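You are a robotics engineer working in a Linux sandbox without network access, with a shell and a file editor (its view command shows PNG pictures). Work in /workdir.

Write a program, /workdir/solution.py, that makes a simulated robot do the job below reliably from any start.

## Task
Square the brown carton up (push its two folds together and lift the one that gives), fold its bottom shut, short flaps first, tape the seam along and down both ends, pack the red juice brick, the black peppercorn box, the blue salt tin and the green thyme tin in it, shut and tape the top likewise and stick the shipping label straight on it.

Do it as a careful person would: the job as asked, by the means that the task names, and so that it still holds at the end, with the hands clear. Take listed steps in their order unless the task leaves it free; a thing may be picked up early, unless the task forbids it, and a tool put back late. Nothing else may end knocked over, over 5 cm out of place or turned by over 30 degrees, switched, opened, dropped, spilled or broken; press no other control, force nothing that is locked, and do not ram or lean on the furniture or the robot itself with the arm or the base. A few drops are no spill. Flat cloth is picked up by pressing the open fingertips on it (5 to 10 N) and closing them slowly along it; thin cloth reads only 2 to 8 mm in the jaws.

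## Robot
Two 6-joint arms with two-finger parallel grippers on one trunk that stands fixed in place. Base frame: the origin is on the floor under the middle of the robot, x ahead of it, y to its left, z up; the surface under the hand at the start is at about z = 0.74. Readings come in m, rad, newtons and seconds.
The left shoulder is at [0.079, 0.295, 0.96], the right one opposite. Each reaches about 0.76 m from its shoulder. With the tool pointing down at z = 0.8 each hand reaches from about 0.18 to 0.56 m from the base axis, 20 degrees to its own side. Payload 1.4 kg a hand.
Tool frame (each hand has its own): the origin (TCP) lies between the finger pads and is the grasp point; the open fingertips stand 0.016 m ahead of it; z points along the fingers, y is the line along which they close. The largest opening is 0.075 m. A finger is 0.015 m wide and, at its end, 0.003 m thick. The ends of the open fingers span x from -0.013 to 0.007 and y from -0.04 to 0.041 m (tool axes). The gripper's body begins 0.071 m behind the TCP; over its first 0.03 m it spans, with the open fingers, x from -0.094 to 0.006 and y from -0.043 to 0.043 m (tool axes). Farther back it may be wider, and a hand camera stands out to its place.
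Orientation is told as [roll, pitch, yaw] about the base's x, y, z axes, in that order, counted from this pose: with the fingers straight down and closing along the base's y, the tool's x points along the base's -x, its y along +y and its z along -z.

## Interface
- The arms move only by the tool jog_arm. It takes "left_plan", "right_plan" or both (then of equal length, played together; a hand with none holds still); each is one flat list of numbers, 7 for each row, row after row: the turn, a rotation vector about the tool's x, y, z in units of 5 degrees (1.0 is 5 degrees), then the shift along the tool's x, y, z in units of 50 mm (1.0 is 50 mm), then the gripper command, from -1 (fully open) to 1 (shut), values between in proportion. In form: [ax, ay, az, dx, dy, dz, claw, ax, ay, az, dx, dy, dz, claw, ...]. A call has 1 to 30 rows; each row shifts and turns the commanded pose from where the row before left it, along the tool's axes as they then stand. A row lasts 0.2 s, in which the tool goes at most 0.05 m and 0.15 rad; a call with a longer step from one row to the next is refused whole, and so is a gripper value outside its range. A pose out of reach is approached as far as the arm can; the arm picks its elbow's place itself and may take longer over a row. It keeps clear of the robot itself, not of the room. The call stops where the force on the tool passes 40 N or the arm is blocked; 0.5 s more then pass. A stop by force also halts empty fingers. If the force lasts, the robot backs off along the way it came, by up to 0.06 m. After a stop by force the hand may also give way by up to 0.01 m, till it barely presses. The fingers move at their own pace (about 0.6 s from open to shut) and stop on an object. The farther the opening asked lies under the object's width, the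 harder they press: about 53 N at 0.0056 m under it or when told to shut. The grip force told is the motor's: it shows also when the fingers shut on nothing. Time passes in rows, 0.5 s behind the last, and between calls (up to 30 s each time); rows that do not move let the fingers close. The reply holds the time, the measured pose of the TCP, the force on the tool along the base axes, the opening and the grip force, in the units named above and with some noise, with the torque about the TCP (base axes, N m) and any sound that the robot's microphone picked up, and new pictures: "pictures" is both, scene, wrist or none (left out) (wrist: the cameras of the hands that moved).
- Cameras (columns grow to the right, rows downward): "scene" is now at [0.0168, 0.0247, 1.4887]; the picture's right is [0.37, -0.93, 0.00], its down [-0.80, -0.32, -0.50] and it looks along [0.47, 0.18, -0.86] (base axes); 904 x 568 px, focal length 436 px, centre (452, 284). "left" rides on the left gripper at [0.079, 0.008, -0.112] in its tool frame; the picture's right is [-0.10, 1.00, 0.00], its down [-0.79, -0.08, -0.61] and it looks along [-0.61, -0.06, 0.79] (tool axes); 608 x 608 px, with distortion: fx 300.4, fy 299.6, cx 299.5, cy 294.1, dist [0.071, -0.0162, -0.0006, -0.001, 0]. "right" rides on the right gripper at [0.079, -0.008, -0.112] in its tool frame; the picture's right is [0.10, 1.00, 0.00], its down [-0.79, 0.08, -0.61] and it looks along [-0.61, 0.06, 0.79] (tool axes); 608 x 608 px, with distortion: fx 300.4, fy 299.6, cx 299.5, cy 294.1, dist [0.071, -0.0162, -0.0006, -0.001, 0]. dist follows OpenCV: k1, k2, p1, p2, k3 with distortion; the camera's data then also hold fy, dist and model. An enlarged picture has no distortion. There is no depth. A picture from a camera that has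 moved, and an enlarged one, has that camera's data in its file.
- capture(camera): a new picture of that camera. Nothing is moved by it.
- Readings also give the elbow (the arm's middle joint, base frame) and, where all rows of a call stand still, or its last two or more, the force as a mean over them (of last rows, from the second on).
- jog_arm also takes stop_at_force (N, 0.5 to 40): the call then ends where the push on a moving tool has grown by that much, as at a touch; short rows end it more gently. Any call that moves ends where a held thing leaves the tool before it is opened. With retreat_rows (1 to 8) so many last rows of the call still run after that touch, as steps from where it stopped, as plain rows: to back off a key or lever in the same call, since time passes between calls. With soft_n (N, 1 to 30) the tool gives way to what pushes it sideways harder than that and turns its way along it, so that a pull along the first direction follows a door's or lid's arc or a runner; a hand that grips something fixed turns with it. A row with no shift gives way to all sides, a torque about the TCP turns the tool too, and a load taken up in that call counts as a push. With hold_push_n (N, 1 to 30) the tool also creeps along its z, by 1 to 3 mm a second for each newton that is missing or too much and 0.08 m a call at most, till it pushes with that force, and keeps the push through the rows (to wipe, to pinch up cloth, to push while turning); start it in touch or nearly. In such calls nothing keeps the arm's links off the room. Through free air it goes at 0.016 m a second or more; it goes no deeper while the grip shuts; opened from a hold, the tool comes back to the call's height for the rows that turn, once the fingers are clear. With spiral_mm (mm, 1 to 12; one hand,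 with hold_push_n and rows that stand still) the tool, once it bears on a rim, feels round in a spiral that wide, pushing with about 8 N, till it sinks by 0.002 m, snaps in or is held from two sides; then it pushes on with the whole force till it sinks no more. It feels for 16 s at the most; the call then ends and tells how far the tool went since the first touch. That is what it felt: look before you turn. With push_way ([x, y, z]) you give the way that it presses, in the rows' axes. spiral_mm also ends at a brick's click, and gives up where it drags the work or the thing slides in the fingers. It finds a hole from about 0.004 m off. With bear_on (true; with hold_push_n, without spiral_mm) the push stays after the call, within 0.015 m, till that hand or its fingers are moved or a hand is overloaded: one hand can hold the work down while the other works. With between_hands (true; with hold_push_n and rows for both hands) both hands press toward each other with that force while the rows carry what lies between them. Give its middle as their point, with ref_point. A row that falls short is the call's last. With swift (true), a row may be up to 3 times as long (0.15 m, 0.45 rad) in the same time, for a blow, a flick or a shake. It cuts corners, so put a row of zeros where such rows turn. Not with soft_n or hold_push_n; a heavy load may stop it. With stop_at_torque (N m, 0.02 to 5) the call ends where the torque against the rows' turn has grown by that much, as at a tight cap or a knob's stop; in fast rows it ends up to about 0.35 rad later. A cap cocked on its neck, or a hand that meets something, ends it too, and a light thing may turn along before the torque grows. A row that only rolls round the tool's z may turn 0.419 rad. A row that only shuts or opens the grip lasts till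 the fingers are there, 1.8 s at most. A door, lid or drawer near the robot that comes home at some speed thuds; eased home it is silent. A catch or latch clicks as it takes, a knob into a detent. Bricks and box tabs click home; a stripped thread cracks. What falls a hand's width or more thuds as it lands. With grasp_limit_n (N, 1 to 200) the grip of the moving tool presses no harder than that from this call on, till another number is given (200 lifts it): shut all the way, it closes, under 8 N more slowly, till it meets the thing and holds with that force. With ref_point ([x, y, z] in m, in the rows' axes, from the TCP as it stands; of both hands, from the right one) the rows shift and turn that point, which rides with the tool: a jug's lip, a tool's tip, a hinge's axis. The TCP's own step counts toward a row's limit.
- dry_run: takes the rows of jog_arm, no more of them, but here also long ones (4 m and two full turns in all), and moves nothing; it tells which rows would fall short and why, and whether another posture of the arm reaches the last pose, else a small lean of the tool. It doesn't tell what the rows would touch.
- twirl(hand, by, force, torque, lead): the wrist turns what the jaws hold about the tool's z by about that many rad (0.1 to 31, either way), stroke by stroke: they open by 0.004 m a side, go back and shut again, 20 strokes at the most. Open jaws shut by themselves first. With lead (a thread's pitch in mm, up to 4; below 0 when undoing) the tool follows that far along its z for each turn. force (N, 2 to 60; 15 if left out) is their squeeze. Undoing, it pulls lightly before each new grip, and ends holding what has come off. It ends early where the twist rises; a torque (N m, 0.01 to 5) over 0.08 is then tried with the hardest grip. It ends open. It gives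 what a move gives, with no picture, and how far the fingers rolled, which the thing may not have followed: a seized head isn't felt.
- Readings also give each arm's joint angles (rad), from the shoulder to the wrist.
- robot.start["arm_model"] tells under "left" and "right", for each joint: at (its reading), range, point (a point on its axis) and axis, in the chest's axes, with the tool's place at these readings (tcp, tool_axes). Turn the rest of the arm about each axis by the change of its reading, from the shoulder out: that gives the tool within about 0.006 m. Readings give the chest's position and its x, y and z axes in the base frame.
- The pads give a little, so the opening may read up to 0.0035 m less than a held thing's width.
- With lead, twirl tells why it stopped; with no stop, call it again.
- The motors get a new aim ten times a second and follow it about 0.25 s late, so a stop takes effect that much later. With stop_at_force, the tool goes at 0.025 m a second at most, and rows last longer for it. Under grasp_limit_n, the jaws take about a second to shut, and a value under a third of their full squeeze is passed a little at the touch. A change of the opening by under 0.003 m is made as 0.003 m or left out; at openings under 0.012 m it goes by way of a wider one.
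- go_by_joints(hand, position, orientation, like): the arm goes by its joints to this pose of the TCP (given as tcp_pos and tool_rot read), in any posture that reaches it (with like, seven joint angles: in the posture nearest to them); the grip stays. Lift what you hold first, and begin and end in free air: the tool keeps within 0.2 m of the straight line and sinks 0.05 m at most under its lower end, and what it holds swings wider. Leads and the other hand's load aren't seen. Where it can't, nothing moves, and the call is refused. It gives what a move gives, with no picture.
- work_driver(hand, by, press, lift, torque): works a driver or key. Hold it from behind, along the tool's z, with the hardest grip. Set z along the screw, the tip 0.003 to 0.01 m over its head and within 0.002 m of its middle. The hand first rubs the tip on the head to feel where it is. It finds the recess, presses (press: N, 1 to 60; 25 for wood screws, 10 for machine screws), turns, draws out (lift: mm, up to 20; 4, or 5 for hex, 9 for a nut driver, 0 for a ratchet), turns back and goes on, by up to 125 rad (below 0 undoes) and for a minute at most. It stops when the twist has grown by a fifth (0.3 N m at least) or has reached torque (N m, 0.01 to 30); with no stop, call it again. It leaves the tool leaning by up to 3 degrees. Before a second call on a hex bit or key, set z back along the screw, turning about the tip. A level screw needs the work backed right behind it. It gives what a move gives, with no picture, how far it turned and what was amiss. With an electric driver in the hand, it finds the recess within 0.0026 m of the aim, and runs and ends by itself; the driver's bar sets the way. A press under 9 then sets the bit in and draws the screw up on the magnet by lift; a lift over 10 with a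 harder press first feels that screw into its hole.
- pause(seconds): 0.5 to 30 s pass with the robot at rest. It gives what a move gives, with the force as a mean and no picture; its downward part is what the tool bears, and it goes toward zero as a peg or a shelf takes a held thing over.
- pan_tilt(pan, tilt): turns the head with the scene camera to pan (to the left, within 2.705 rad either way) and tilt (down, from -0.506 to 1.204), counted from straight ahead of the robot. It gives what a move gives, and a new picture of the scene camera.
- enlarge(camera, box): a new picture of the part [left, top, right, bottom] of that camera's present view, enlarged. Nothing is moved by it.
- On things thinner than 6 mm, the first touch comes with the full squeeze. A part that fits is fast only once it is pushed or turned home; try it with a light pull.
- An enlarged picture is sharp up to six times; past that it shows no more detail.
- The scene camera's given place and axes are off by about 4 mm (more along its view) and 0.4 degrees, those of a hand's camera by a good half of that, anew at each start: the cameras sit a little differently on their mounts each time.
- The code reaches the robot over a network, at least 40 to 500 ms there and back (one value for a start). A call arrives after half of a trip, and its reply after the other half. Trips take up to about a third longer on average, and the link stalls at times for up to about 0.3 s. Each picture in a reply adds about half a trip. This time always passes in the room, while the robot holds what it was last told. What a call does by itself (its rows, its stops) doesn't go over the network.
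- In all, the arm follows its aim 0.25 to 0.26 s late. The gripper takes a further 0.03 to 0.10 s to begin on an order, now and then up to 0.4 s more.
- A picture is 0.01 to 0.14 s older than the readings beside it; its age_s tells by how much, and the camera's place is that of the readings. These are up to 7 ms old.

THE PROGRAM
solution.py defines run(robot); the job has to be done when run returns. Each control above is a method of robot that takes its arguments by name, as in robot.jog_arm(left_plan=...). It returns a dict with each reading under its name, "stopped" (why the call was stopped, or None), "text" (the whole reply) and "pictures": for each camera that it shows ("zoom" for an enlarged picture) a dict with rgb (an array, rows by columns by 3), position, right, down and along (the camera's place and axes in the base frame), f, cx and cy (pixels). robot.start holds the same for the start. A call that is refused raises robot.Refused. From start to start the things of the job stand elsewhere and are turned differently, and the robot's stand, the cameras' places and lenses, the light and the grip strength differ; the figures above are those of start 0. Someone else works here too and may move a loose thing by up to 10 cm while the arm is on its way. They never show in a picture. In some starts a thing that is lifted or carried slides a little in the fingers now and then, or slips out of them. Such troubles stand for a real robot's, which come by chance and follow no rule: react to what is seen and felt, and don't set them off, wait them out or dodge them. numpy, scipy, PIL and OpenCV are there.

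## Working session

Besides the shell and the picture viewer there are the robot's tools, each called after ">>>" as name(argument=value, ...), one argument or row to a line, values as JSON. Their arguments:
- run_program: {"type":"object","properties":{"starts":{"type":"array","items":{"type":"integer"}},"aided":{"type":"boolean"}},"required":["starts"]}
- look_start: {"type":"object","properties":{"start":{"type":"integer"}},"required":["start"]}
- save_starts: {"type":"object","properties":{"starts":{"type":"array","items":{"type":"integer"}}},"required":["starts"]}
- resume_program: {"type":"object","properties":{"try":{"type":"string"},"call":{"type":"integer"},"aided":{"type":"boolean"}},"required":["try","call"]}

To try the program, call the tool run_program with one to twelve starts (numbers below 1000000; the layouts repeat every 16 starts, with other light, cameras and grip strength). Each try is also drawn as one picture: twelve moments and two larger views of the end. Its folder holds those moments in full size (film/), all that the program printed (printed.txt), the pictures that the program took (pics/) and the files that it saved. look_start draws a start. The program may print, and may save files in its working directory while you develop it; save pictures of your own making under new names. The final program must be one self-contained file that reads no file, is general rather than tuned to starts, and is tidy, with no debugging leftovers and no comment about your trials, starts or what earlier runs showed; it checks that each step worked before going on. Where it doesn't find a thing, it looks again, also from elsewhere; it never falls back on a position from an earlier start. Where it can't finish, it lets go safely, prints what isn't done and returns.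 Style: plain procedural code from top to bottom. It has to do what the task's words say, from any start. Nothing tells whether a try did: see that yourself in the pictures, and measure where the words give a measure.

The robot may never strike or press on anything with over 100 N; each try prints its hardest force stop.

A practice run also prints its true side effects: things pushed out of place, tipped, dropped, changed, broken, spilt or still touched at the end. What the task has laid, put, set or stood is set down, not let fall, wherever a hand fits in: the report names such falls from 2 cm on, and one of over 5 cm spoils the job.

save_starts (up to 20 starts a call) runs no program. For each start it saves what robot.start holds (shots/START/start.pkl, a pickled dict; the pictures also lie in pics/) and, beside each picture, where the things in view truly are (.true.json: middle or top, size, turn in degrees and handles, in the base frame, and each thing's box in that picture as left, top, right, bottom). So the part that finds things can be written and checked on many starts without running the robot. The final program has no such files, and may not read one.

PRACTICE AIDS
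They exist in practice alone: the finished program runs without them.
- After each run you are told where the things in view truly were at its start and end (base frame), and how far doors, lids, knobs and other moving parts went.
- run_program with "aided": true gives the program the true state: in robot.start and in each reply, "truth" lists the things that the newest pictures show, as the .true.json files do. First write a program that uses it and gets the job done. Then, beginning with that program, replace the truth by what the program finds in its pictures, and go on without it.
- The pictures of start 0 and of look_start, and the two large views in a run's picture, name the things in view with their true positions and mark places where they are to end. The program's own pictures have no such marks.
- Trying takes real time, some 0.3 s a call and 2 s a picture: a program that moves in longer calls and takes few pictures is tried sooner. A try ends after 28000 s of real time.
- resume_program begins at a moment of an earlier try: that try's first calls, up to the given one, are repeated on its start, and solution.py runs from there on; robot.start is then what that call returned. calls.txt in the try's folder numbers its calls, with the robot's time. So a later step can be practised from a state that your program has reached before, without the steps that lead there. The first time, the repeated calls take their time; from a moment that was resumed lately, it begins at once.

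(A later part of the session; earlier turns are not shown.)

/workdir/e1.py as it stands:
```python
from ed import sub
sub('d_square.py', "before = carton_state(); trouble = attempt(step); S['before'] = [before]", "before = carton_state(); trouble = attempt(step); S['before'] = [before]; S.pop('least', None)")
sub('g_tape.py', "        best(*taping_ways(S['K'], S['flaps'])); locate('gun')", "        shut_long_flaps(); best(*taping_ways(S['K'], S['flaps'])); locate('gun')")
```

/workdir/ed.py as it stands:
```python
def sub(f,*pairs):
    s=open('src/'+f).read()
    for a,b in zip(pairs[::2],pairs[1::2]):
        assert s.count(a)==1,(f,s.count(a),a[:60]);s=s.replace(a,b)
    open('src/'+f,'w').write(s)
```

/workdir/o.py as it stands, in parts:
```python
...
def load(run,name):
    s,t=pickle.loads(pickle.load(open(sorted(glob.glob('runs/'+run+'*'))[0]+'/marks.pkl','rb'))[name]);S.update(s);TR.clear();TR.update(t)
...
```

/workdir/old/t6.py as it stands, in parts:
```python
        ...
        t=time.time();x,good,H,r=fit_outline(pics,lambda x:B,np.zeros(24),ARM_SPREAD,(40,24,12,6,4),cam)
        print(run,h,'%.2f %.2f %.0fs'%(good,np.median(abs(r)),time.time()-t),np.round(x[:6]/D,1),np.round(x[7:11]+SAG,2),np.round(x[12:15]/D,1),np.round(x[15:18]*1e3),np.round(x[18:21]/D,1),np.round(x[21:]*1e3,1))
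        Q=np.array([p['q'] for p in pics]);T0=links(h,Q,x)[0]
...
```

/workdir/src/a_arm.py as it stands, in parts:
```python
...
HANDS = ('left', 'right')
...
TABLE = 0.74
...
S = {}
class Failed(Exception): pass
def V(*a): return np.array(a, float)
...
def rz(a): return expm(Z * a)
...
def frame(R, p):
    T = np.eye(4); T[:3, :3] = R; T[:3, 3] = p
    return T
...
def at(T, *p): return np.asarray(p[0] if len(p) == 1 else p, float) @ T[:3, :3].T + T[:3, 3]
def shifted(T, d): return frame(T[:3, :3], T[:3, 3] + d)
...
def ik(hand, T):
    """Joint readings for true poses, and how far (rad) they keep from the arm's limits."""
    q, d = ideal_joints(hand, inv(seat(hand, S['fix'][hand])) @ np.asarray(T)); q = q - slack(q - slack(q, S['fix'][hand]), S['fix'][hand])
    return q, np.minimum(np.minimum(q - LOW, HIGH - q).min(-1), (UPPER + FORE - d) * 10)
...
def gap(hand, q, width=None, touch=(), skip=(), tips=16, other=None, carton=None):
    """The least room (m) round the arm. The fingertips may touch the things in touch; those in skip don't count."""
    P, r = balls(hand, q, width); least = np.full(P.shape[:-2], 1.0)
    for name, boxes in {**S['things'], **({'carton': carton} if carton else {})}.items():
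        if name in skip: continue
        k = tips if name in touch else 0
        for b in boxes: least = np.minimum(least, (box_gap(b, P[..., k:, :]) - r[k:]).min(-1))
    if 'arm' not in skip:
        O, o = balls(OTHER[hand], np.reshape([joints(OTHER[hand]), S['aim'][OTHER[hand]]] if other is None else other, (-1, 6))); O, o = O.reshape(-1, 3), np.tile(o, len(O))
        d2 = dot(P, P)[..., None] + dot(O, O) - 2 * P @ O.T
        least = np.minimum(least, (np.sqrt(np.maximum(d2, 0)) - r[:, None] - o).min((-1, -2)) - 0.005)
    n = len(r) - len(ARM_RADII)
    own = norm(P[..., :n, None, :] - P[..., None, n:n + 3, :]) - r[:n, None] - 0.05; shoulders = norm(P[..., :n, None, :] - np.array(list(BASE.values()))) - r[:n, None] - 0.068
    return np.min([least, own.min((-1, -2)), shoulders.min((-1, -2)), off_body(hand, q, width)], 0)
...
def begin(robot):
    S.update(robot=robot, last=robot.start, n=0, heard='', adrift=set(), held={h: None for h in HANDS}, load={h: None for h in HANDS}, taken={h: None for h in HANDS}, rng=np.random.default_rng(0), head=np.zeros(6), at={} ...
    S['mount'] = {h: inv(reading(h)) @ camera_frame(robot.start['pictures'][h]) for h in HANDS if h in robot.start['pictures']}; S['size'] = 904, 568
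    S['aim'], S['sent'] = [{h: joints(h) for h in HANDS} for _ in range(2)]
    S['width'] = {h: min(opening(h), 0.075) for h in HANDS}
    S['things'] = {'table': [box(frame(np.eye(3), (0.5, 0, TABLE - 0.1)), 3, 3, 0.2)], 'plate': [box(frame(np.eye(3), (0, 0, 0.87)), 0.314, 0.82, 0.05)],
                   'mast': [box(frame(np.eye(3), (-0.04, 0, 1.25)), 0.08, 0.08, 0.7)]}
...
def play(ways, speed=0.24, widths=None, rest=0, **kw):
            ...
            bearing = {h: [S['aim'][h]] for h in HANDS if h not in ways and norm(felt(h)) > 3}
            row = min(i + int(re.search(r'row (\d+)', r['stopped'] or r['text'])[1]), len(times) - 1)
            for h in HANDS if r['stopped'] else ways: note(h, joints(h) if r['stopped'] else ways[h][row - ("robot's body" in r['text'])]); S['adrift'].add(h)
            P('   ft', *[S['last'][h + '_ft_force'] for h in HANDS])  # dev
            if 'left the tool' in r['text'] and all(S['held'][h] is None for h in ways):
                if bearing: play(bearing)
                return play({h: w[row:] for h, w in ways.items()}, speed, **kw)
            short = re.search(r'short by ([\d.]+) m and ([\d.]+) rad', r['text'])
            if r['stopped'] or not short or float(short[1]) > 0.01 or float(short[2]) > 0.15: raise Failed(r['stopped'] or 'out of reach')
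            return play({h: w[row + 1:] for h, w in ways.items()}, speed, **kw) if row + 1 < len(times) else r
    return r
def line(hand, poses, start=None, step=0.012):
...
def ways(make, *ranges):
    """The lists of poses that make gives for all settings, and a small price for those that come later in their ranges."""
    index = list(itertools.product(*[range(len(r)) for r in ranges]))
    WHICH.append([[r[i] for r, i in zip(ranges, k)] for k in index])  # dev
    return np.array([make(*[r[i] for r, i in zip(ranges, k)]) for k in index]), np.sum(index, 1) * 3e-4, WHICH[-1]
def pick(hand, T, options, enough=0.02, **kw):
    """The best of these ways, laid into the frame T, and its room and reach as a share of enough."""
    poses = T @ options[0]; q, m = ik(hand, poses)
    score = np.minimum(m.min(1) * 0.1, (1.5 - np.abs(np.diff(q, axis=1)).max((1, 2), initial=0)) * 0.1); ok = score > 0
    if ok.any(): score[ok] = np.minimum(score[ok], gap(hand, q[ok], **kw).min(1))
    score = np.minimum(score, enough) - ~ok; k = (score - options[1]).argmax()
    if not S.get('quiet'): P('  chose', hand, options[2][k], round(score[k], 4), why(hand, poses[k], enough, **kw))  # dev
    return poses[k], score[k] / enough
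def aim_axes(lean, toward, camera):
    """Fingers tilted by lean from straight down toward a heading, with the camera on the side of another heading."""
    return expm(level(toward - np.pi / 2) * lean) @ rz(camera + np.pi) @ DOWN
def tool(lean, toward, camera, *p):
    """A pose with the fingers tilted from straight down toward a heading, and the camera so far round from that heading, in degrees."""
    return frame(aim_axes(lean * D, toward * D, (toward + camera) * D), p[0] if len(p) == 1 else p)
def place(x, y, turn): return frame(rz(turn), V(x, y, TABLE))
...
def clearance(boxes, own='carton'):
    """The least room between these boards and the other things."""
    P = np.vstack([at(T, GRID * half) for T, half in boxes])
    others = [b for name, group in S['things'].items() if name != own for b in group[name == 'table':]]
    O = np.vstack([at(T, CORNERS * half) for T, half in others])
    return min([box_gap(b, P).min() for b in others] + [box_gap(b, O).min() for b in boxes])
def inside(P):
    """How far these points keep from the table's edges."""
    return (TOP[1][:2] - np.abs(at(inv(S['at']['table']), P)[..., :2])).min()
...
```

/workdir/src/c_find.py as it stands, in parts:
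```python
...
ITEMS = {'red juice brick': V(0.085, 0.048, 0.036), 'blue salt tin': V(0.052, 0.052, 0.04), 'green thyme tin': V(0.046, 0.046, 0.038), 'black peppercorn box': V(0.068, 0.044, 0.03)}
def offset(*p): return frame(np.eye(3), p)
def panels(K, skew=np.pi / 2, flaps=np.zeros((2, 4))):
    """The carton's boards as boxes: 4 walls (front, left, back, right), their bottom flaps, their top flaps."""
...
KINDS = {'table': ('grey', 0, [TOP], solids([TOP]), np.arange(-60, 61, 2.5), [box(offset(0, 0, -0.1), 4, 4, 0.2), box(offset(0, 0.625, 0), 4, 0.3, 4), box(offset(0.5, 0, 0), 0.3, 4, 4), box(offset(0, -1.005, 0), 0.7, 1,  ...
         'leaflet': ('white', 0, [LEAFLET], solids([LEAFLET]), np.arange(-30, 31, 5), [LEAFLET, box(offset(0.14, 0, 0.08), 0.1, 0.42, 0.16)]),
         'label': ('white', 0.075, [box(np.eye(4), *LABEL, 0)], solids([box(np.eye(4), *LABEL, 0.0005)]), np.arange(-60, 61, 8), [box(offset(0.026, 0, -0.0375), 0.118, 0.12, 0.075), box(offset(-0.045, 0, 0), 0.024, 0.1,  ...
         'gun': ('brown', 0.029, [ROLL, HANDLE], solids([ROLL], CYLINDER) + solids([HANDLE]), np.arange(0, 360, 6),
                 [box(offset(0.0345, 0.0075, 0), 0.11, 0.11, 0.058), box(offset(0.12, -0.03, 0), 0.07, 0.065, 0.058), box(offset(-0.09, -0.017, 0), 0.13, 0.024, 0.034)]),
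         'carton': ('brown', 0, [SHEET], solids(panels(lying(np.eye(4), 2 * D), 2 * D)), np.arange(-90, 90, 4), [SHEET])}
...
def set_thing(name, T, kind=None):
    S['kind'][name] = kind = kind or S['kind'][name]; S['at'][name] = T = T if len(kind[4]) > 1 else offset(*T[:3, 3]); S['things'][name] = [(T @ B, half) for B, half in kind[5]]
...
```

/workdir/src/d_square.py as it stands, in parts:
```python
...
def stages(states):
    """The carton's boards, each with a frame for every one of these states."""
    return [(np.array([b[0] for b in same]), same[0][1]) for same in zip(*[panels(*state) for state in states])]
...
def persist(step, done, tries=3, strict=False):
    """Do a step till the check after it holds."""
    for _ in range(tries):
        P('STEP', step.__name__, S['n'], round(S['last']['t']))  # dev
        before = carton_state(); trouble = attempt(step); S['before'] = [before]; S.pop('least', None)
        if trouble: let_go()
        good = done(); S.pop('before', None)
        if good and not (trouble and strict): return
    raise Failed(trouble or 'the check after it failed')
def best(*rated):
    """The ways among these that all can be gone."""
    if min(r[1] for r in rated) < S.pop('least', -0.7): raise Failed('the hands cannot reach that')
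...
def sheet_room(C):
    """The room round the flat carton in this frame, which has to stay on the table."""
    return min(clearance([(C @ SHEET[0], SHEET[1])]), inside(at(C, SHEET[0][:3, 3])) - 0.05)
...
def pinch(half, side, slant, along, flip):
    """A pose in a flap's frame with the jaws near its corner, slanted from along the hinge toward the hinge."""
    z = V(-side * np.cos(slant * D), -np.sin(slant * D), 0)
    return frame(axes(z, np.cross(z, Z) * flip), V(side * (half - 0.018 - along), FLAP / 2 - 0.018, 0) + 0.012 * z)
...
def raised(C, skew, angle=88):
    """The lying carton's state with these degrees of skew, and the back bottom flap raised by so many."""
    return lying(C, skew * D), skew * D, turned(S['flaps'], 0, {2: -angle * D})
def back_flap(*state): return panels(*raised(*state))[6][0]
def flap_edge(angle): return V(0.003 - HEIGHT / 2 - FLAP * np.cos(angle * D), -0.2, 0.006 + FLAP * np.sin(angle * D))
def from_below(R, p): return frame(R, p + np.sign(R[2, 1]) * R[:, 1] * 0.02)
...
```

```bash
cd /workdir; cat src/c_find.py src/e_gun.py
```

```text
# ---- the things, and where they are
LENGTH, WIDTH, HEIGHT, FLAP, BOARD = 0.21, 0.15, 0.106, 0.0755, 0.0035
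LABEL = V(0.114, 0.076)
ITEMS = {'red juice brick': V(0.085, 0.048, 0.036), 'blue salt tin': V(0.052, 0.052, 0.04), 'green thyme tin': V(0.046, 0.046, 0.038), 'black peppercorn box': V(0.068, 0.044, 0.03)}
def offset(*p): return frame(np.eye(3), p)
def panels(K, skew=np.pi / 2, flaps=np.zeros((2, 4))):
    """The carton's boards as boxes: 4 walls (front, left, back, right), their bottom flaps, their top flaps."""
    d = V(-np.cos(skew), np.sin(skew), 0) * WIDTH / 2
    ring = [-X * LENGTH / 2 - d, X * LENGTH / 2 - d, X * LENGTH / 2 + d, -X * LENGTH / 2 + d]
    walls, lids = [], [[], []]
    for i in range(4):
        p, q = ring[i], ring[(i + 1) % 4]; u = unit(q - p); out = V(u[1], -u[0], 0); mid = (p + q + out * BOARD) / 2; h = HEIGHT / 2 - 0.004 * (i % 2)
        walls.append(box(K @ frame(np.transpose([u, Z, out]), mid), norm(q - p), 2 * h, BOARD))
        for end, up in enumerate((-1, 1)):
            c, s = np.cos(flaps[end][i]), np.sin(flaps[end][i]); v = c * up * Z - s * out
            lids[end].append(box(K @ frame(np.transpose([u, v, c * up * out + s * Z]), mid + up * h * Z + v * FLAP / 2), norm(q - p) - 0.006, FLAP, BOARD))
    return walls + lids[0] + lids[1]
def lying(C, skew):
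    """The frame of the carton lying on its front wall. C is that wall's frame: x toward the top flaps, y toward the left fold."""
    R = C[:3, [1, 2, 0]]
    return frame(R, C[:3, 3] + BOARD * Z + R @ V(-np.cos(skew), np.sin(skew), 0) * WIDTH / 2)
TOP = box(offset(0, 0, -0.012), 0.7, 0.95, 0.024)
LEAFLET = box(frame(ry(-60 * D), (0.076, 0, 0.132)), 0.305, 0.42, 0.003)
ROLL, HANDLE = box(offset(0.0345, 0.0075, 0), 0.108, 0.108, 0.048), box(offset(-0.089, -0.017, 0), 0.125, 0.019, 0.028)
SHEET = box(offset(0, -WIDTH / 2, 0.005), HEIGHT + 2 * FLAP, LENGTH + WIDTH, 0.01)
# For each kind: its colour, its height, its plates to scan for, its bodies, the turns to try, its obstacles.
KINDS = {'table': ('grey', 0, [TOP], solids([TOP]), np.arange(-60, 61, 2.5), [box(offset(0, 0, -0.1), 4, 4, 0.2), box(offset(0, 0.625, 0), 4, 0.3, 4), box(offset(0.5, 0, 0), 0.3, 4, 4), box(offset(0, -1.005, 0), 0.7, 1, 0.085)]),
         'leaflet': ('white', 0, [LEAFLET], solids([LEAFLET]), np.arange(-30, 31, 5), [LEAFLET, box(offset(0.14, 0, 0.08), 0.1, 0.42, 0.16)]),
         'label': ('white', 0.075, [box(np.eye(4), *LABEL, 0)], solids([box(np.eye(4), *LABEL, 0.0005)]), np.arange(-60, 61, 8), [box(offset(0.026, 0, -0.0375), 0.118, 0.12, 0.075), box(offset(-0.045, 0, 0), 0.024, 0.1, 0.004)]),
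         'gun': ('brown', 0.029, [ROLL, HANDLE], solids([ROLL], CYLINDER) + solids([HANDLE]), np.arange(0, 360, 6),
                 [box(offset(0.0345, 0.0075, 0), 0.11, 0.11, 0.058), box(offset(0.12, -0.03, 0), 0.07, 0.065, 0.058), box(offset(-0.09, -0.017, 0), 0.13, 0.024, 0.034)]),
         'carton': ('brown', 0, [SHEET], solids(panels(lying(np.eye(4), 2 * D), 2 * D)), np.arange(-90, 90, 4), [SHEET])}
def item_kinds(name):
    """The ways in which an item can rest on the table, the upright one first."""
    colour, size = name.split()[0], ITEMS[name]; round_ = name.endswith('tin')
    for R in (np.eye(3), rx(90 * D), ry(90 * D))[:3 - round_]:
        whole = box(np.eye(4), *np.abs(R @ size)); turns = [0] if round_ and R[2, 2] > 0.5 else np.arange(0, 180, 15)
        yield colour, whole[1][2], [whole], solids([box(frame(R, 0 * Z), *size)], CYLINDER if round_ else CORNERS), np.array(turns), [whole]
def set_thing(name, T, kind=None):
    S['kind'][name] = kind = kind or S['kind'][name]; S['at'][name] = T = T if len(kind[4]) > 1 else offset(*T[:3, 3]); S['things'][name] = [(T @ B, half) for B, half in kind[5]]
def slots_show(pics, C):
    """How dark the slots between the flat carton's flaps are, if it lies in this frame."""
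    lines = at(C, np.array([[(x * side, LENGTH / 2 - WIDTH + y, 0.012) for y in np.arange(-0.012, 0.0121, 0.001)] for x in np.arange(0.065, 0.12, 0.005) for side in (1, -1)]))
    light = np.vstack([sample(np.where(pic['hidden'], np.nan, tone(pic, 'white')), pixel(pic, lines), np.nan) for pic in pics])
    return np.nansum(np.median(light, 1) - light.min(1)) / max(np.isfinite(light).all(1).sum(), 1)
def without_others(name, pics):
    """These pictures with the other things hidden that stand up from the table."""
    others = [b for n in S['at'] if n not in (name, 'table') for b in solids(S['things'][n])]
    return [dict(pic, hidden=pic['hidden'] | paint(pic, others)) for pic in pics]
def kinds(name): return list(item_kinds(name)) if name in ITEMS else [KINDS[name]]
def likely(kind, pics, T, half):
    """The few frames in this rectangle where a thing of this kind is most likely to be, and how far off they may be."""
    colour, height, plates, _, turns, _ = kind; margin = np.clip(max(half[1] for _, half in plates) / 8, 0.009, 0.02)
    return scan(pics, colour, plates, spread_over(frame(T[:3, :3], V(*T[:2, 3], TABLE + height)), half, margin), turns * D + heading(T[:3, 0]), margin), margin
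def find(name, pics, T, half):
    """Search this rectangle for a thing: its frame, the share of its outline that is seen to fit, and its kind."""
    best = None, 0, None; pics = without_others(name, pics); half_turn = frame(rz(np.pi), -WIDTH * Y)
    doubts = {'carton': [half_turn], 'table': [offset(-0.05, 0, 0), offset(0.05, 0, 0)]}.get(name, [])
    for kind in kinds(name):
        frames, margin = likely(kind, pics, T, half)
        for G, slack in itertools.product(frames + [G @ T for G in frames for T in doubts], (1.3 * margin, 2.2 * margin)):
            G, share = refine(pics, kind[0], kind[3], G, slack)
            if share > best[1] + 0.2 * (kind is not best[2]) and (name != 'carton' or slots_show(pics, G) > slots_show(pics, G @ half_turn)): best = G, share, kind
    return best
def views(hand, point, near, far, count=100000):
    """Free postures in which the hand's camera sees this point from between these distances."""
    Q = S['rng'].uniform(LOW + V(0.5, 0.7, 0.6, 0.1, 0.15, 0.1), HIGH - V(0.9, 0.6, 0.3, 0.1, 0.15, 0.1), (count, 6))
    T = fk(hand, Q) @ S['mount'][hand]; v = point - T[:, :3, 3]; d = norm(v); v = unit(v)
    ok = (d > near) & (d < far) & (dot(v, T[:, :3, 2]) > np.cos(26 * D)) & (v[:, 2] < -0.55) & (dot(v, T[:, :3, 1]) < 0.1)
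    ok &= np.min([box_gap(S['things']['plate'][0], point - v * d[:, None] * t) for t in np.linspace(0.2, 1, 9)], 0) > 0.03; Q = Q[ok]
    return Q[gap(hand, Q) > 0.05]
def look_at(point):
    """A picture of this point from the nearer hand's camera, clear of the fingers, or none."""
    hand = min(HANDS, key=lambda hand: norm(point - BASE[hand])); Q = views(hand, point, 0.25, 0.45)
    if not len(Q): return []
    T = fk(hand, Q) @ S['mount'][hand]; v = unit(point - T[:, :3, 3])
    travel(hand, Q[(norm(Q - S['aim'][hand]) * 0.1 + v[:, 2] + 1.5 * dot(v, T[:, :3, 1])).argmin()], 0.075, room=0.04)
    pic = look(hand); park(hand)
    return [pic]
def park(*hands):
    """Bring these hands, or both, out of the head's view of the table."""
    def park_one(hand):
        Q = np.array([(turn if hand == 'left' else -turn, back, 1.5, 1.25, 0, 0) for turn in (0.3, 0.15, 0, -0.15) for back in (-0.35, -0.55, -0.75)])
        q = Q[np.minimum(gap(hand, Q, skip=['arm']), 0.045).argmax() if 'table' in S['at'] else 7]
        if norm(q - S['aim'][hand]) > 0.05: travel(hand, q)
    for hand in [hand for hand in hands or HANDS if attempt(park_one, hand)]: park_one(hand)
def looks(pics):
    """These pictures, then pictures with the head turned, then pictures of the table from the hands."""
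    yield list(pics) or [look('scene')]
    park(); yield [turn_head(S['pan'] + turn, 1.1) for turn in (0.6, -0.6)] + [turn_head(S['pan'])]
    for x, y in ((-0.15, -0.3), (-0.2, 0.3), (0.1, -0.1), (-0.2, 0), (0.1, 0.3)) * ('table' in S['at']):
        pics = look_at(at(S['at']['table'], x, y, 0))
        if pics: yield pics
def middle_of(name):
    """The middle of a thing, and how far it reaches from there."""
    P = np.vstack([at(T, points) for T, points in solids(S['things'][name])]); middle = (P.min(0) + P.max(0)) / 2
    return middle, norm(P - middle).max()
SEEN = {'table': 0.45, 'leaflet': 0.35, 'carton': 0.4, 'label': 0.7, 'gun': 0.75}
def hunt(name, pics=()):
    """Search for a thing all over the table; a small one is made sure of in a close-up."""
    T, half = (S['at']['table'], TOP[1] - 0.03) if name != 'table' and 'table' in S['at'] else (place(0.45, -0.15, 0), V(0.35, 0.4))
    for pics in looks(pics):
        for G in likely(kinds(name)[0], without_others(name, pics), T, half)[0] if name in (*ITEMS, 'gun') and 'q' not in pics[0] else [None]:
            G, share, kind = find(name, pics, T, half) if G is None else find(name, [close_up(G[:3, 3], 0.1 if name in ITEMS else 0.18)], G, V(0.036, 0.036))
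            if share > 0.3 and ('q' in pics[0] or name in (*ITEMS, 'gun') and share < SEEN.get(name, 0.6)): G, share, kind = find(name, look_at(G[:3, 3]) or pics, G, V(0.08, 0.08))
            P('  hunt', name, round(share, 2))  # dev
            if share > SEEN.get(name, 0.6):
                versus(name, G)  # dev
                return set_thing(name, G, kind)
    raise Failed('the %s is not to be seen' % name)
def check(name, pics, slack=0.012, part=0.85):
    """Fit a thing near its last place; gives whether it is still there."""
    colour, _, _, bodies, _, _ = S['kind'][name]; T, share = refine(without_others(name, pics), colour, bodies, S['at'][name], slack, part)
    there = share > min(SEEN.get(name, 1), 0.6, part + 0.08)
    if there: set_thing(name, T)
    versus(name, T, '%.2f' % share)  # dev
    draw(pics[0], [[(T @ B, p) for B, p in bodies]], 'fit_%03d_%s.jpg' % (S['n'], name.split()[0]))  # dev
    return there
def in_view(name, pic):
    """Whether little hides a thing's last place in this picture."""
    return sample(without_others(name, [pic])[0]['hidden'], pixel(pic, np.vstack([at(S['at'][name] @ B, points) for B, points in S['kind'][name][3]])), 1).mean() <= 0.25
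def watch():
    """Look whether the loose things in view are still in their places, and find those that are not."""
    pic = look('scene'); pic['hidden'] |= paint(pic, solids(S['things']['carton']))
    for name in [name for name in S['at'] if name in (*ITEMS, 'gun') and in_view(name, pic)]:
        colour, _, _, bodies, _, _ = S['kind'][name]; T = S['at'][name]; G, share = refine(without_others(name, [pic]), colour, bodies, T, 0.01, 0.5)
        if share < 0.5 or norm((G - T)[:3, 3]) > 0.008:
            P('  watch', name, round(share, 2), np.round((G - T)[:3, 3], 3))  # dev
            locate(name)
def locate(name):
    """Measure closely where a thing is, and search for it if it is not at its last place."""
    for _ in range(3):
        middle, size = middle_of(name)
        if check(name, [close_up(middle, size + 0.03)]): return
        pics = look_at(middle)
        if pics and check(name, pics, 0.025): return
        hunt(name)
    raise Failed('the %s cannot be made out' % name)
def calibrate_head():
    """Learn how the head's camera sits on its mount, from pictures of the flat carton with the head turned several ways."""
    C = S['at']['carton']; middle = at(C, SHEET[0][:3, 3]); bodies = KINDS['carton'][3]; pics = []
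    for turn, tilt in ((0.6, 1.0), (0, 0.75), (-0.6, 1.0), (0, 1.2)):
        turn_head(heading(middle) + turn, tilt); pics.append(close_up(middle, 0.2))
    spread = np.r_[[0.35 * D] * 3, 0.003, 0.003, 0.005, 0.02, 0.02, 0.1]
    x, share = fit_outline(pics, 'brown', lambda x: [(slid(C, x[6:]) @ B, points) for B, points in bodies], np.zeros(9), spread, (24, 12, 6, 4, 4), lambda x, pic: pic['told'] @ nudge(x[:6]))
    if share > 0.5: S['head'] = x[:6]; set_thing('carton', slid(C, x[6:]))
    P('head', round(share, 2), np.round(x[:3] / D, 2), np.round(x[3:6] * 1e3, 1))  # dev
    turn_head(S['pan'])
    return share > 0.5
ARM_SPREAD = np.r_[V(1, 1, 1, 2.5, 2.5, 2.5) * D, [0.07] * 6, [0.6 * D] * 3, [0.006] * 3, [0.25 * D] * 3, [0.002] * 3]
def calibrate(hand, count=14):
    """Learn where the arm truly stands, from pictures of the flat carton that its camera takes in many postures."""
    C = S['at']['carton']; bodies = [(C @ B, points) for B, points in KINDS['carton'][3]]; mount = S['mount'][hand]
    Q = views(hand, at(C, SHEET[0][:3, 3]), 0.27, 0.42, 300000); stops, pics = list(Q[:1]), []
    while len(stops) < min(count, len(Q)): stops.append(Q[np.min([norm((Q - q) * V(2, 2, 2, 1, 1, 0.7)) for q in stops], 0).argmax()])
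    while stops:
        travel(hand, stops.pop(np.argmin([norm(q - S['aim'][hand]) for q in stops])), 0.075, room=0.04); pics.append(look(hand))
    park(hand)
    x, share = fit_outline(pics, 'brown', lambda x: bodies, np.zeros(24), ARM_SPREAD, (40, 40, 24, 12, 6, 4), lambda x, pic: links(hand, pic['q'], x)[0] @ mount @ nudge(x[18:]))
    P('calibrated', hand, len(Q), round(share, 2), np.round(x[:6] / D, 1), np.round(x[6:12], 2), np.round(x[12:15] / D, 1), np.round(x[15:18] * 1e3))  # dev
    if share > 0.5: S['fix'][hand] = x
    return share > 0.5
def survey():
    """Find the table and all that is on it, and learn the cameras' and the arms' errors."""
    S['pan'] = 0; S['things']['unseen'] = [box(offset(0, 0, TABLE), 3, 3, 0.08)]; park()
    hunt('carton', [turn_head(pan) for pan in (0.5, -0.6, 0)]); S['pan'] = heading(S['at']['carton'][:3, 3]) / 2
    if not any(calibrate_head() or hunt('carton') for _ in range(3)): raise Failed('the head does not agree with its camera')
    pics = [turn_head(S['pan'] + turn) for turn in (0.5, -0.5, 0)]
    for name in ('table', 'leaflet', 'label'): hunt(name, pics)
    for hand in HANDS:
        for attempt in range(3):
            locate('carton'); before = S['at']['carton']; good = calibrate(hand); locate('carton')
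            if good and norm((S['at']['carton'] - before)[:3, 3]) < 0.005: break
        else: raise Failed('the %s arm does not agree with its camera' % hand)
    for name in ('gun', *ITEMS): hunt(name)
    del S['things']['unseen']; S['home'] = dict(S['at']); set_carton(lying(S['at']['carton'], 2 * D), 2 * D, np.zeros((2, 4)))
# ---- taking things, and the tape gun; its frame has x from the handle toward the roller, and z up where it lies
ROLLER, WEIGHT = V(0.1415, -0.0505, 0), V(0.02, -0.005, 0)
GUN_BALLS = np.array([(*(V(0.0345, 0.0075) + 0.027 * level(a * D)[:2]), 0, 0.035) for a in range(0, 360, 60)] + [(*ROLLER[:2], z, 0.013) for z in (-0.018, 0, 0.018)]
                     + [(0.128, -0.028, z, 0.007) for z in (-0.02, 0, 0.02)] + [(0.1, -0.025, -0.022, 0.012)] + [(x, -0.017, 0, 0.018) for x in (-0.14, -0.11, -0.08, -0.05)])
def take(hand, name, grip, width, size, force):
    """Bring the open hand over a thing, make sure with its camera that the thing is there, and grip it where it is so thick."""
    travel(hand, shifted(S['at'][name] @ grip, 0.08 * Z), width)
    if not check(name, [look(hand)], 0.012, 0.35): raise Failed('the %s is not where it was' % name)
    T = S['at'][name] @ grip; servo(hand, shifted(T, 0.04 * Z)); go(hand, T, speed=0.06); servo(hand, T, limit=5)
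    if tip(hand)[2] - T[2, 3] > 0.006: raise Failed('the hand does not get down on the %s' % name)
    jaws(hand, 0, grasp_limit_n=force)
    if abs(opening(hand) - size) > 0.007: raise Failed('the %s is not in the hand' % name)
    S['taken'][hand] = name, S['at'].pop(name), T; del S['things'][name]
    return T
def release(hand, width):
    S['load'][hand] = S['held'][hand] = S['taken'][hand] = None; jaws(hand, width, grasp_limit_n=200)
def put_back(hand):
    """Set what the hand holds down where it was taken; if it has slipped out, it will have to be searched for."""
    name, G, T = S['taken'][hand]; width = opening(hand)
    if width > 0.008: travel(hand, shifted(T, 0.08 * Z), speed=0.15); go(hand, shifted(T, 0.015 * Z)); servo(hand, shifted(T, 0.004 * Z), limit=5); S['load'][hand] = None; go(hand, T, speed=0.05)
    release(hand, min(width + 0.024, 0.075)); set_thing(name, G)
    if width > 0.008: go(hand, shifted(T, 0.08 * Z))
# The hand's poses in the gun's frame; in the first, which is for taping, the camera is on the roller's side.
GRIPS = [tool(lean, 0, camera, x, -0.017, 0) @ offset(0, 0, 0.018) for lean, camera, x in ((15, 0, -0.05), (15, 180, -0.06), (0, 180, -0.068), (28, 180, -0.055))]
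def gun_reach(grip, *frames):
    options = ways(lambda: [shifted(grip, z * Z) for z in (0.08, 0)])
    return min(pick('right', G, options, 0.015, width=0.045, touch=['table'], skip=['gun', 'arm'])[1] for G in frames)
def take_gun(grip):
    S['grip'] = grip; T = take('right', 'gun', grip, 0.055, 0.021, 200)
    carry('right', inv(grip), GUN_BALLS); S['load']['right'] = 3.8 * Z, at(inv(grip), WEIGHT)
    go('right', shifted(T, 0.08 * Z))
    gun('lifted')  # dev
def move_gun(G):
    """Lay the gun into this frame."""
    def carry_gun():
        take_gun(search(lambda grip: [gun_reach(grip, S['at']['gun'], G)], GRIPS, np.arange(4) * 0.02)[0])
        S['taken']['right'] = 'gun', G, G @ S['grip']; put_back('right')
    def there():
        park(); locate('gun')
        return norm((S['at']['gun'] - G)[:3, 3]) < 0.02 and norm((S['at']['gun'] - G)[:3, 0]) < 0.15
    if not np.allclose(G, S['at']['gun']): persist(carry_gun, there)
def gun_spot(ratings, otherwise):
    """The best frame for the gun that leaves the work these ratings; one from which it can't be taken for taping is rated otherwise."""
    now = S['at']['gun']
    def rate(G):
        set_thing('gun', G); yield 1 if G is now else clearance(S['things']['gun'], 'gun') / 0.015
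        yield max(gun_reach(GRIPS[0], G), otherwise)
        yield max(gun_reach(grip, now, G) for grip in GRIPS)
        yield max(gun_reach(grip, S['home']['gun'], G) for grip in GRIPS)
        yield from ratings()
    points = spread_over(S['at']['table'] @ offset(0, -0.15, 0.029), V(0.305, 0.28), 0.025)
    spots = [frame(rz(turn * D + heading(p - BASE['right'])), p) @ offset(*-WEIGHT) for p in points if norm(p - BASE['right']) < 0.62 for turn in range(-110, 111, 15)]
    G, rating = search(rate, [now] + spots, [0] + [0.25 - 0.5 * min(norm(at(T, GUN_BALLS[:, :3]) - V(0.43, -0.05, TABLE)).min(), 0.4) for T in spots]); set_thing('gun', now)
    P('  gun spot', np.round(G[:2, 3], 3), round(heading(G[:3, 0]) / D), round(rating, 2), 'ready', round(gun_reach(GRIPS[0], G), 1))  # dev
    return G
def clear_gun():
    """Lay the gun where it is out of the way while the carton is opened."""
    things = dict(S['things']); del S['things']['gun']; goal, rating, in_the_way = plan_room(opening_rating, *opening_spots())
    for name in in_the_way: del S['things'][name]
    P('  opening', np.round(goal[:2, 3], 3), round(heading(goal[:3, 0]) / D), round(rating, 2), in_the_way)  # dev
    def ratings():
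        yield from (r + 1 - rating for r in opening_rating(goal))
        yield sheet_path(sheet(), goal)[1]
    G = gun_spot(ratings, 0.6); S['things'] = things; move_gun(G)
def gun(tag):  # dev
    g=truth().get('red tape gun');G=pose('right')@inv(S['grip']);E=inv(G)
    P('   gun',tag,'off',(np.round(at(E,g['centre'])*1e3),round(g['yaw']-heading(G[:3,0])/D),g['tilt']) if g else None,'F',np.round(felt('right',at(inv(S['grip']),ROLLER)),1),'o',opening('right'))
```

```bash
cd /workdir; cp -r src old/src_106; python - <<'E'
from ed import sub
sub('a_arm.py', "- r[:, None] - o).min((-1, -2)) - 0.005)", "- r[:, None] - o).min((-1, -2)) - S['apart'])",
 "n=0, heard='',", "n=0, apart=0.005, heard='',",
 "float(short[2]) > 0.15: raise Failed(r['stopped'] or 'out of reach')", "float(short[2]) > 0.15:\n                S['apart'] += 0.008 * ('other arm' in r['text'])\n                raise Failed(r['stopped'] or 'out of reach')")
sub('d_square.py', "        if good and not (trouble and strict): return\n", "        if good and not (trouble and strict):\n            S['apart'] = 0.005\n            return\n")
E
cat src/z_dev.py | head -60; cat o.py mm.sh; sh b.sh; grep -c . solution.py; cat tr.sh
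```

```text
# ---- practice only
WHICH = []
def why(hand, poses, enough, skip=(), force=None, **kw):
    q, m = ik(hand, np.array(poses)); names = list(S['things']) + ['arm']; out = {'reach': (round(m.min(), 2), int(m.argmin()), np.round(q[m.argmin()], 1).tolist())} if m.min() < enough * 10 else {}
    base = gap(hand, q, skip=names, **kw)
    for n in names + ['self']:
        g = gap(hand, q, skip=[k for k in names if k != n or k in skip], **kw); g = g if n == 'self' else np.where(g < base, g, 1)
        if g.min() < enough: out[n] = (round(g.min(), 3), int(g.argmin()))
    return str(out).replace('np.float64', '')
TR = {}
def truth():
    T = {t['name'].replace('brown carton ', ''): t for t in S['last'].get('truth', [])}; TR.update(T)
    return T
def show(tag=''):
    T = truth(); c = T.get('brown carton')
    P('   T', tag, (c['centre'], c['yaw'], c['tilt']) if c else None, ' '.join('%s:%.0f' % (''.join(w[0] for w in n.split()), t['now']) for n, t in sorted(T.items()) if abs(t.get('now', 0)) > 2 and n not in ('back wall',)))
def true_frame(name): return frame(rz(TR[name]['yaw'] * D), TR[name]['centre'])
MARKS = {}
def mark(name):
    MARKS[name] = pickle.dumps(({k: v for k, v in S.items() if k not in ('robot', 'last')}, TR)); P('MARK', name, S['n'])
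    pickle.dump(MARKS, open('marks.pkl', 'wb'))
def restore():
    import base64, zlib
    truth()
    if 'STATE' not in globals(): return 0
    s, t = pickle.loads(zlib.decompress(base64.b64decode(STATE[1]))); S.update(s); TR.update(t); S['sent'] = s.get('sent', dict(s['aim'])); S['taped'] = s['taped'] if np.ndim(s.get('taped')) else np.array([s['step'] > 5, s['step'] > 9])
    return S['step']
LAST = 99
import pickle
np.set_printoptions(suppress=True, precision=4, linewidth=200)
LOG = []
def P(*a):
    if not LOG: LOG.append(open('log.txt', 'w'))
    print(*a, file=LOG[0], flush=True)
def loc(C,tag):
    show(tag);P('      ',*['%s %s %s'%(h[0],np.round(at(inv(C),tip(h)),3),np.round(C[:3,:3].T@felt(h),1)) for h in HANDS])
def draw(pic,solids,name):
    im=np.ascontiguousarray(pic['rgb'].astype(np.uint8)[:,:,::-1]);im[pic['hidden']>0,0]=140
    for group in solids:
        for u in outline(pic,group)[3]: cv2.circle(im,tuple(int(a) for a in u),1,(255,255,0),-1)
    cv2.imwrite(name,im)
def report(tag,pic=None):
    T,h=S['things']['carton'][0];c=truth().get('brown carton')
    P('  ==',tag,'front wall err',c and np.round((T[:3,3]-c['centre'])*1e3),'K',np.round(S['K'][:3,3],3),'long axis %.1f skew %.1f'%(heading(S['K'][:3,0])/D,S['skew']/D),np.round(S['flaps']/D).astype(int).tolist());show()
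    if pic is not None: draw(pic,[solids(S['things']['carton'])],'fit_%03d.jpg'%S['n'])
def versus(name,T,tag=''):
    t=TR.get({'gun': 'red tape gun', 'label': 'shipping label', 'carton': 'brown carton'}.get(name, name))
    e=t and wrap(heading(T[:3,0])-t['yaw']*D-np.pi/2*(name in ('label','carton')))
    P('  at',name.split()[0],tag,np.round(T[:3,3],3),round(heading(T[:3,0])/D),*(('err',np.round((T[:3,3]-t['centre'])*1e3).astype(int),0 if 'tin' in name else round((wrap(2*e)/2 if name in ITEMS else e)/D,1)) if t else ()))
# offline helper: from o import *; load('082_start10','surveyed'); p=pic(file)
import json,glob,time,sys,pickle,re
for f in sorted(glob.glob('src/*.py')): exec(compile(open(f).read(),f,'exec'),globals())
def P(*a): print(*a)
def load(run,name):
    s,t=pickle.loads(pickle.load(open(sorted(glob.glob('runs/'+run+'*'))[0]+'/marks.pkl','rb'))[name]);S.update(s);TR.clear();TR.update(t)
def joints(h): return S['aim'][h]
def pic(f):
    p=json.load(open(f[:-4]+'.json'));p={k:(np.array(v) if isinstance(v,list) else v) for k,v in p.items()};p['rgb']=cv2.imread(f)[:,:,::-1].copy();p=picture(p)
    if 'zoom' in f or 'scene' in f: p['T']=p['T']@nudge(S.get('head',np.zeros(6)))
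    return p
def zoom_of(d,n):
    calls=[int(l.split()[0]) for l in open(d+'/calls.txt') if 'enlarge' in l];files=sorted(glob.glob(d+'/pics/*_zoom.png'),key=lambda f:int(f.split('/')[-1].split('_')[0]))
    return files[max(k for k,c in enumerate(calls) if c<=n)]
# mm.sh mark last run... : mock runs, two at a time, one line each
m=$1; l=$2; shift; shift
printf '%s\n' "$@" | OMP_NUM_THREADS=1 OPENBLAS_NUM_THREADS=1 xargs -P2 -I{} sh -c "python mock.py {} $m $l > /tmp/mock_{}.txt 2>&1"
for r in "$@"; do echo "$r: $(sed 's/  */ /g; s/\[ /[/g; s/ \]/]/g' /tmp/mock_$r.txt | grep -v ^Stopped | tr '\n' '|' | cut -c1-${W:-900})"; done
1575
# tr.sh run : troubles of each start, with the step they came in
for d in runs/$1_start*; do echo "${d##*start}: $(awk '/^BEGIN/{s=$2" "$3" "$4; sub(/ [0-9]+.*/,"",s)} /^STEP/{n[s]++} /^TROUBLE|^UNREACH/{t=$0; sub(/TROUBLE /,"",t); sub(/; the commanded.*/,"",t); sub(/stopped in row [0-9]* /,"",t); if(s!=p){printf "[%s] ",s;p=s}; printf "%d:%s| ", NR, substr(t,1,52)}' $d/log.txt | cut -c1-${2:-600})"; done
```

```bash
cd /workdir; cat > x30.py <<'E'
from o import *
load('103_start70','s1'); S['apart']=0.005; S['quiet']=True
S['fix']={h:np.zeros(24) for h in HANDS}
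for n in ('gun',*ITEMS): S['things'].pop(n); S['at'].pop(n)
lay=sys.argv[1]
def put(n,x,y,t): set_thing(n,frame(rz(t*D),V(x,y,TABLE+KINDS[n][1])))
if lay=='8': put('table',0.346,-0.337,-45); put('label',0.496,-0.141,-45); put('leaflet',0.392,-0.467,-45)
else: put('table',0.452,-0.377,-45); put('label',0.627,-0.218,-38); put('leaflet',0.477,-0.514,-45)
MIRROR=np.diag([-1.,1,1,1])
def opening_ways(C):
    flaps = [back_flap(np.eye(4), *state) for state in ((2, 42), (2, 65), (2,), (30,), (60,), (85,), (105,), (120,), (135,), (88, 45))]
    def way(flip, toward, slant, lean):
        R = aim_axes(lean * D, toward * D, (toward + 90 * flip) * D); grip = pinch(0, -1, slant, 0.032, flip) @ offset(0, 0, -0.002)
        return [from_below(R, p) for p in (V(-0.145, -0.2, 0.04), V(-0.145, -0.2, 0), flap_edge(42))] + [F @ grip for F in flaps] + [flaps[-1] @ grip @ offset(0, 0, -0.045)]
    W, rating = pick('right', C, O[0], 0.015, width=0.04, touch=['table'], skip=['arm', 'carton']) if O else (None,0)
    if not O:
        O.append(ways(way, (1, -1), (0, 12, -12, 24), (90, 78, 102, 66, 114, 126), (48, 54)))
        O.append(ways(lambda y, lean, toward, camera: [tool(lean, toward, camera, -0.015, y, z) for z in (0.05, 0.011)], (-0.1, -0.085, -0.07), (12, 20, 26), (-60, -30, -90,-120,-150,-180), (180, 135, -135, 90, -90)))
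        def way2(flip,slant,along):
            grip=pinch(0, -1, slant, along, flip) @ offset(0, 0, -0.002); return [flaps[0]@grip@offset(0,0,-0.045)]+[F @ grip for F in flaps[:7]]+[back_flap(np.eye(4),58,45)@grip]
        O.append(ways(way2,(1,-1),(90,75,60,45,30),(-0.018,0.01,0.032,-0.045,-0.07)))
        O.append(ways(lambda x, y, lean, toward, camera: [tool(lean, toward, camera, x, y, 0.004) @ offset(0, 0, -back) for back in (0.09, 0, 0, 0, 0, 0, 0, 0.09)], (-0.098, -0.108), (-0.07, -0.064), (48, 54, 42), (0, -12, -24, 12), (90, -90)))
        O.append(ways(lambda lean, toward, camera, x: [tool(lean, toward, camera, x, 0.114 + y, z) for y, z in ((0.03, 0.07), (0, 0), (0.05, 0.08))], (45, 50, 40), (-90, -75, -60, -45,-105,-120,-135), (-90, -120, 180,90,120), (-0.03, 0, -0.06,0.03,0.06)))
        yield from opening_ways(C); return
    Q = ik('right', W)[0]
    yield W, rating
    yield pick('left', C, O[1], 0.02, width=0.04, touch=['table'], skip=['carton'], other=[*Q[:4], ik('right', shifted(W[2], C[:3, :3] @ V(0.02, 0.005, 0.02)))[0]])
    L,r=pick('left',C,O[2],0.015,width=0.04,skip=['arm','carton']); yield L,r
    yield pick('right', C, O[3], 0.008, width=0, touch=['table', 'carton'], other=ik('left',L[3:8])[0], carton=stages([raised(C, skew) for skew in (2, 2, 15, 30, 45, 75, 102, 58)]))
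    yield pick('left', C, O[4], 0.008, width=0, touch=['table', 'carton'], other=Q[7:10], carton=stages([raised(C, skew) for skew in (58, 102, 102)]))
O=[]
r2=2**-0.5
for h in (-45,-53,-37,-61,-29):
  for u in np.arange(0.24,0.46,0.03):
    for v in np.arange(0.0,0.33,0.04):
        C=place((u+v)*r2,(v-u)*r2,h*D)@MIRROR
        a=[sheet_room(C)/0.015, inside(at(C, [(-0.14, -0.2, 0), (-0.11, -0.07, 0), (-0.06, 0.115, 0)]))/0.015]+[clearance(panels(*raised(C, skew))) / 0.015 for skew in (135, 90)]
        if min(a)<-0.3: continue
        b=[r for _,r in opening_ways(C)]
        print(h,'%.2f %.2f'%(u,v),np.round(C[:2,3],3),np.round(np.minimum(a,1),1),np.round(b,1),'%.2f'%min(a+b),flush=True)
E
(OMP_NUM_THREADS=1 python x30.py 8 > /tmp/x30_8.txt 2>&1 &) ; sleep 45; head -20 /tmp/x30_8.txt; wc -l /tmp/x30_8.txt
```

```text
-45 0.24 0.24 [0.339 0.   ] [1. 1. 1. 1.] [ -1.6   1.  -72.1  -3.8  -6.4] -72.05
-45 0.27 0.20 [ 0.332 -0.049] [1.  1.  1.  0.3] [ -1.6   1.  -73.8  -2.2  -1.7] -73.80
-45 0.27 0.24 [ 0.361 -0.021] [ 1.   1.  -0.1  1. ] [ -0.6   1.  -74.   -4.2  -6.4] -74.04
-45 0.45 0.00 [ 0.318 -0.318] [ 1.   1.   0.5 -0.2] [ -69.5  -53.   -85.7 -128.8   -0.9] -128.76
-53 0.24 0.24 [0.339 0.   ] [1. 1. 1. 1.] [ -0.6   1.  -72.5  -2.8  -6.9] -72.46
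-53 0.27 0.20 [ 0.332 -0.049] [0.4 1.  0.4 0.1] [ -2.5   1.  -74.4   0.4  -1.9] -74.43
-53 0.27 0.24 [ 0.361 -0.021] [0.5 1.  0.5 0.5] [ -1.6   1.  -74.5  -3.5  -6.9] -74.45
-53 0.45 0.00 [ 0.318 -0.318] [1.  1.  0.1 0.1] [ -68.8  -52.5  -87.7 -127.    -1.8] -127.04
-37 0.24 0.24 [0.339 0.   ] [1. 1. 1. 1.] [   0.1    1.   -71.3 -125.2   -4.8] -125.23
-37 0.27 0.20 [ 0.332 -0.049] [1.  1.  0.7 0.8] [  -0.4    1.   -72.8 -125.3   -1.8] -125.35
-37 0.27 0.24 [ 0.361 -0.021] [ 0.7  1.  -0.1  0.7] [   0.5    1.   -73.3 -126.8   -4.4] -126.83
-37 0.30 0.16 [ 0.325 -0.099] [-0.1  1.  -0.1 -0.1] [ -66.7    1.   -74.3 -125.7    0.2] -125.68
-37 0.45 0.00 [ 0.318 -0.318] [ 0.1  1.  -0.  -0.2] [ -70.5  -53.3  -83.1 -131.7    0.8] -131.69
-61 0.24 0.20 [ 0.311 -0.028] [1. 1. 1. 0.] [ -3.5   1.  -72.8   0.9  -1.8] -72.76
-61 0.24 0.24 [0.339 0.   ] [1.  1.  0.3 0.5] [ -1.6   1.  -72.6  -0.3  -6.8] -72.62
-61 0.45 0.00 [ 0.318 -0.318] [ 0.3  1.  -0.1  0.3] [ -68.2  -52.1  -88.8 -125.6   -1.8] -125.59
-29 0.24 0.24 [0.339 0.   ] [1.  1.  0.3 1. ] [   0.6    1.   -70.2 -127.5   -1.8] -127.46
-29 0.27 0.20 [ 0.332 -0.049] [ 0.7  1.  -0.1  0.7] [ -67.     1.   -71.3 -126.8   -1.6] -126.77
-29 0.27 0.24 [ 0.361 -0.021] [ 0.   1.  -0.1 -0. ] [ -67.1    1.   -72.1 -127.5   -1.7] -127.52
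-29 0.30 0.16 [ 0.325 -0.099] [-0.1  1.  -0.1 -0.1] [ -68.     1.   -72.5 -125.7    1. ] -125.67
22 /tmp/x30_8.txt
```

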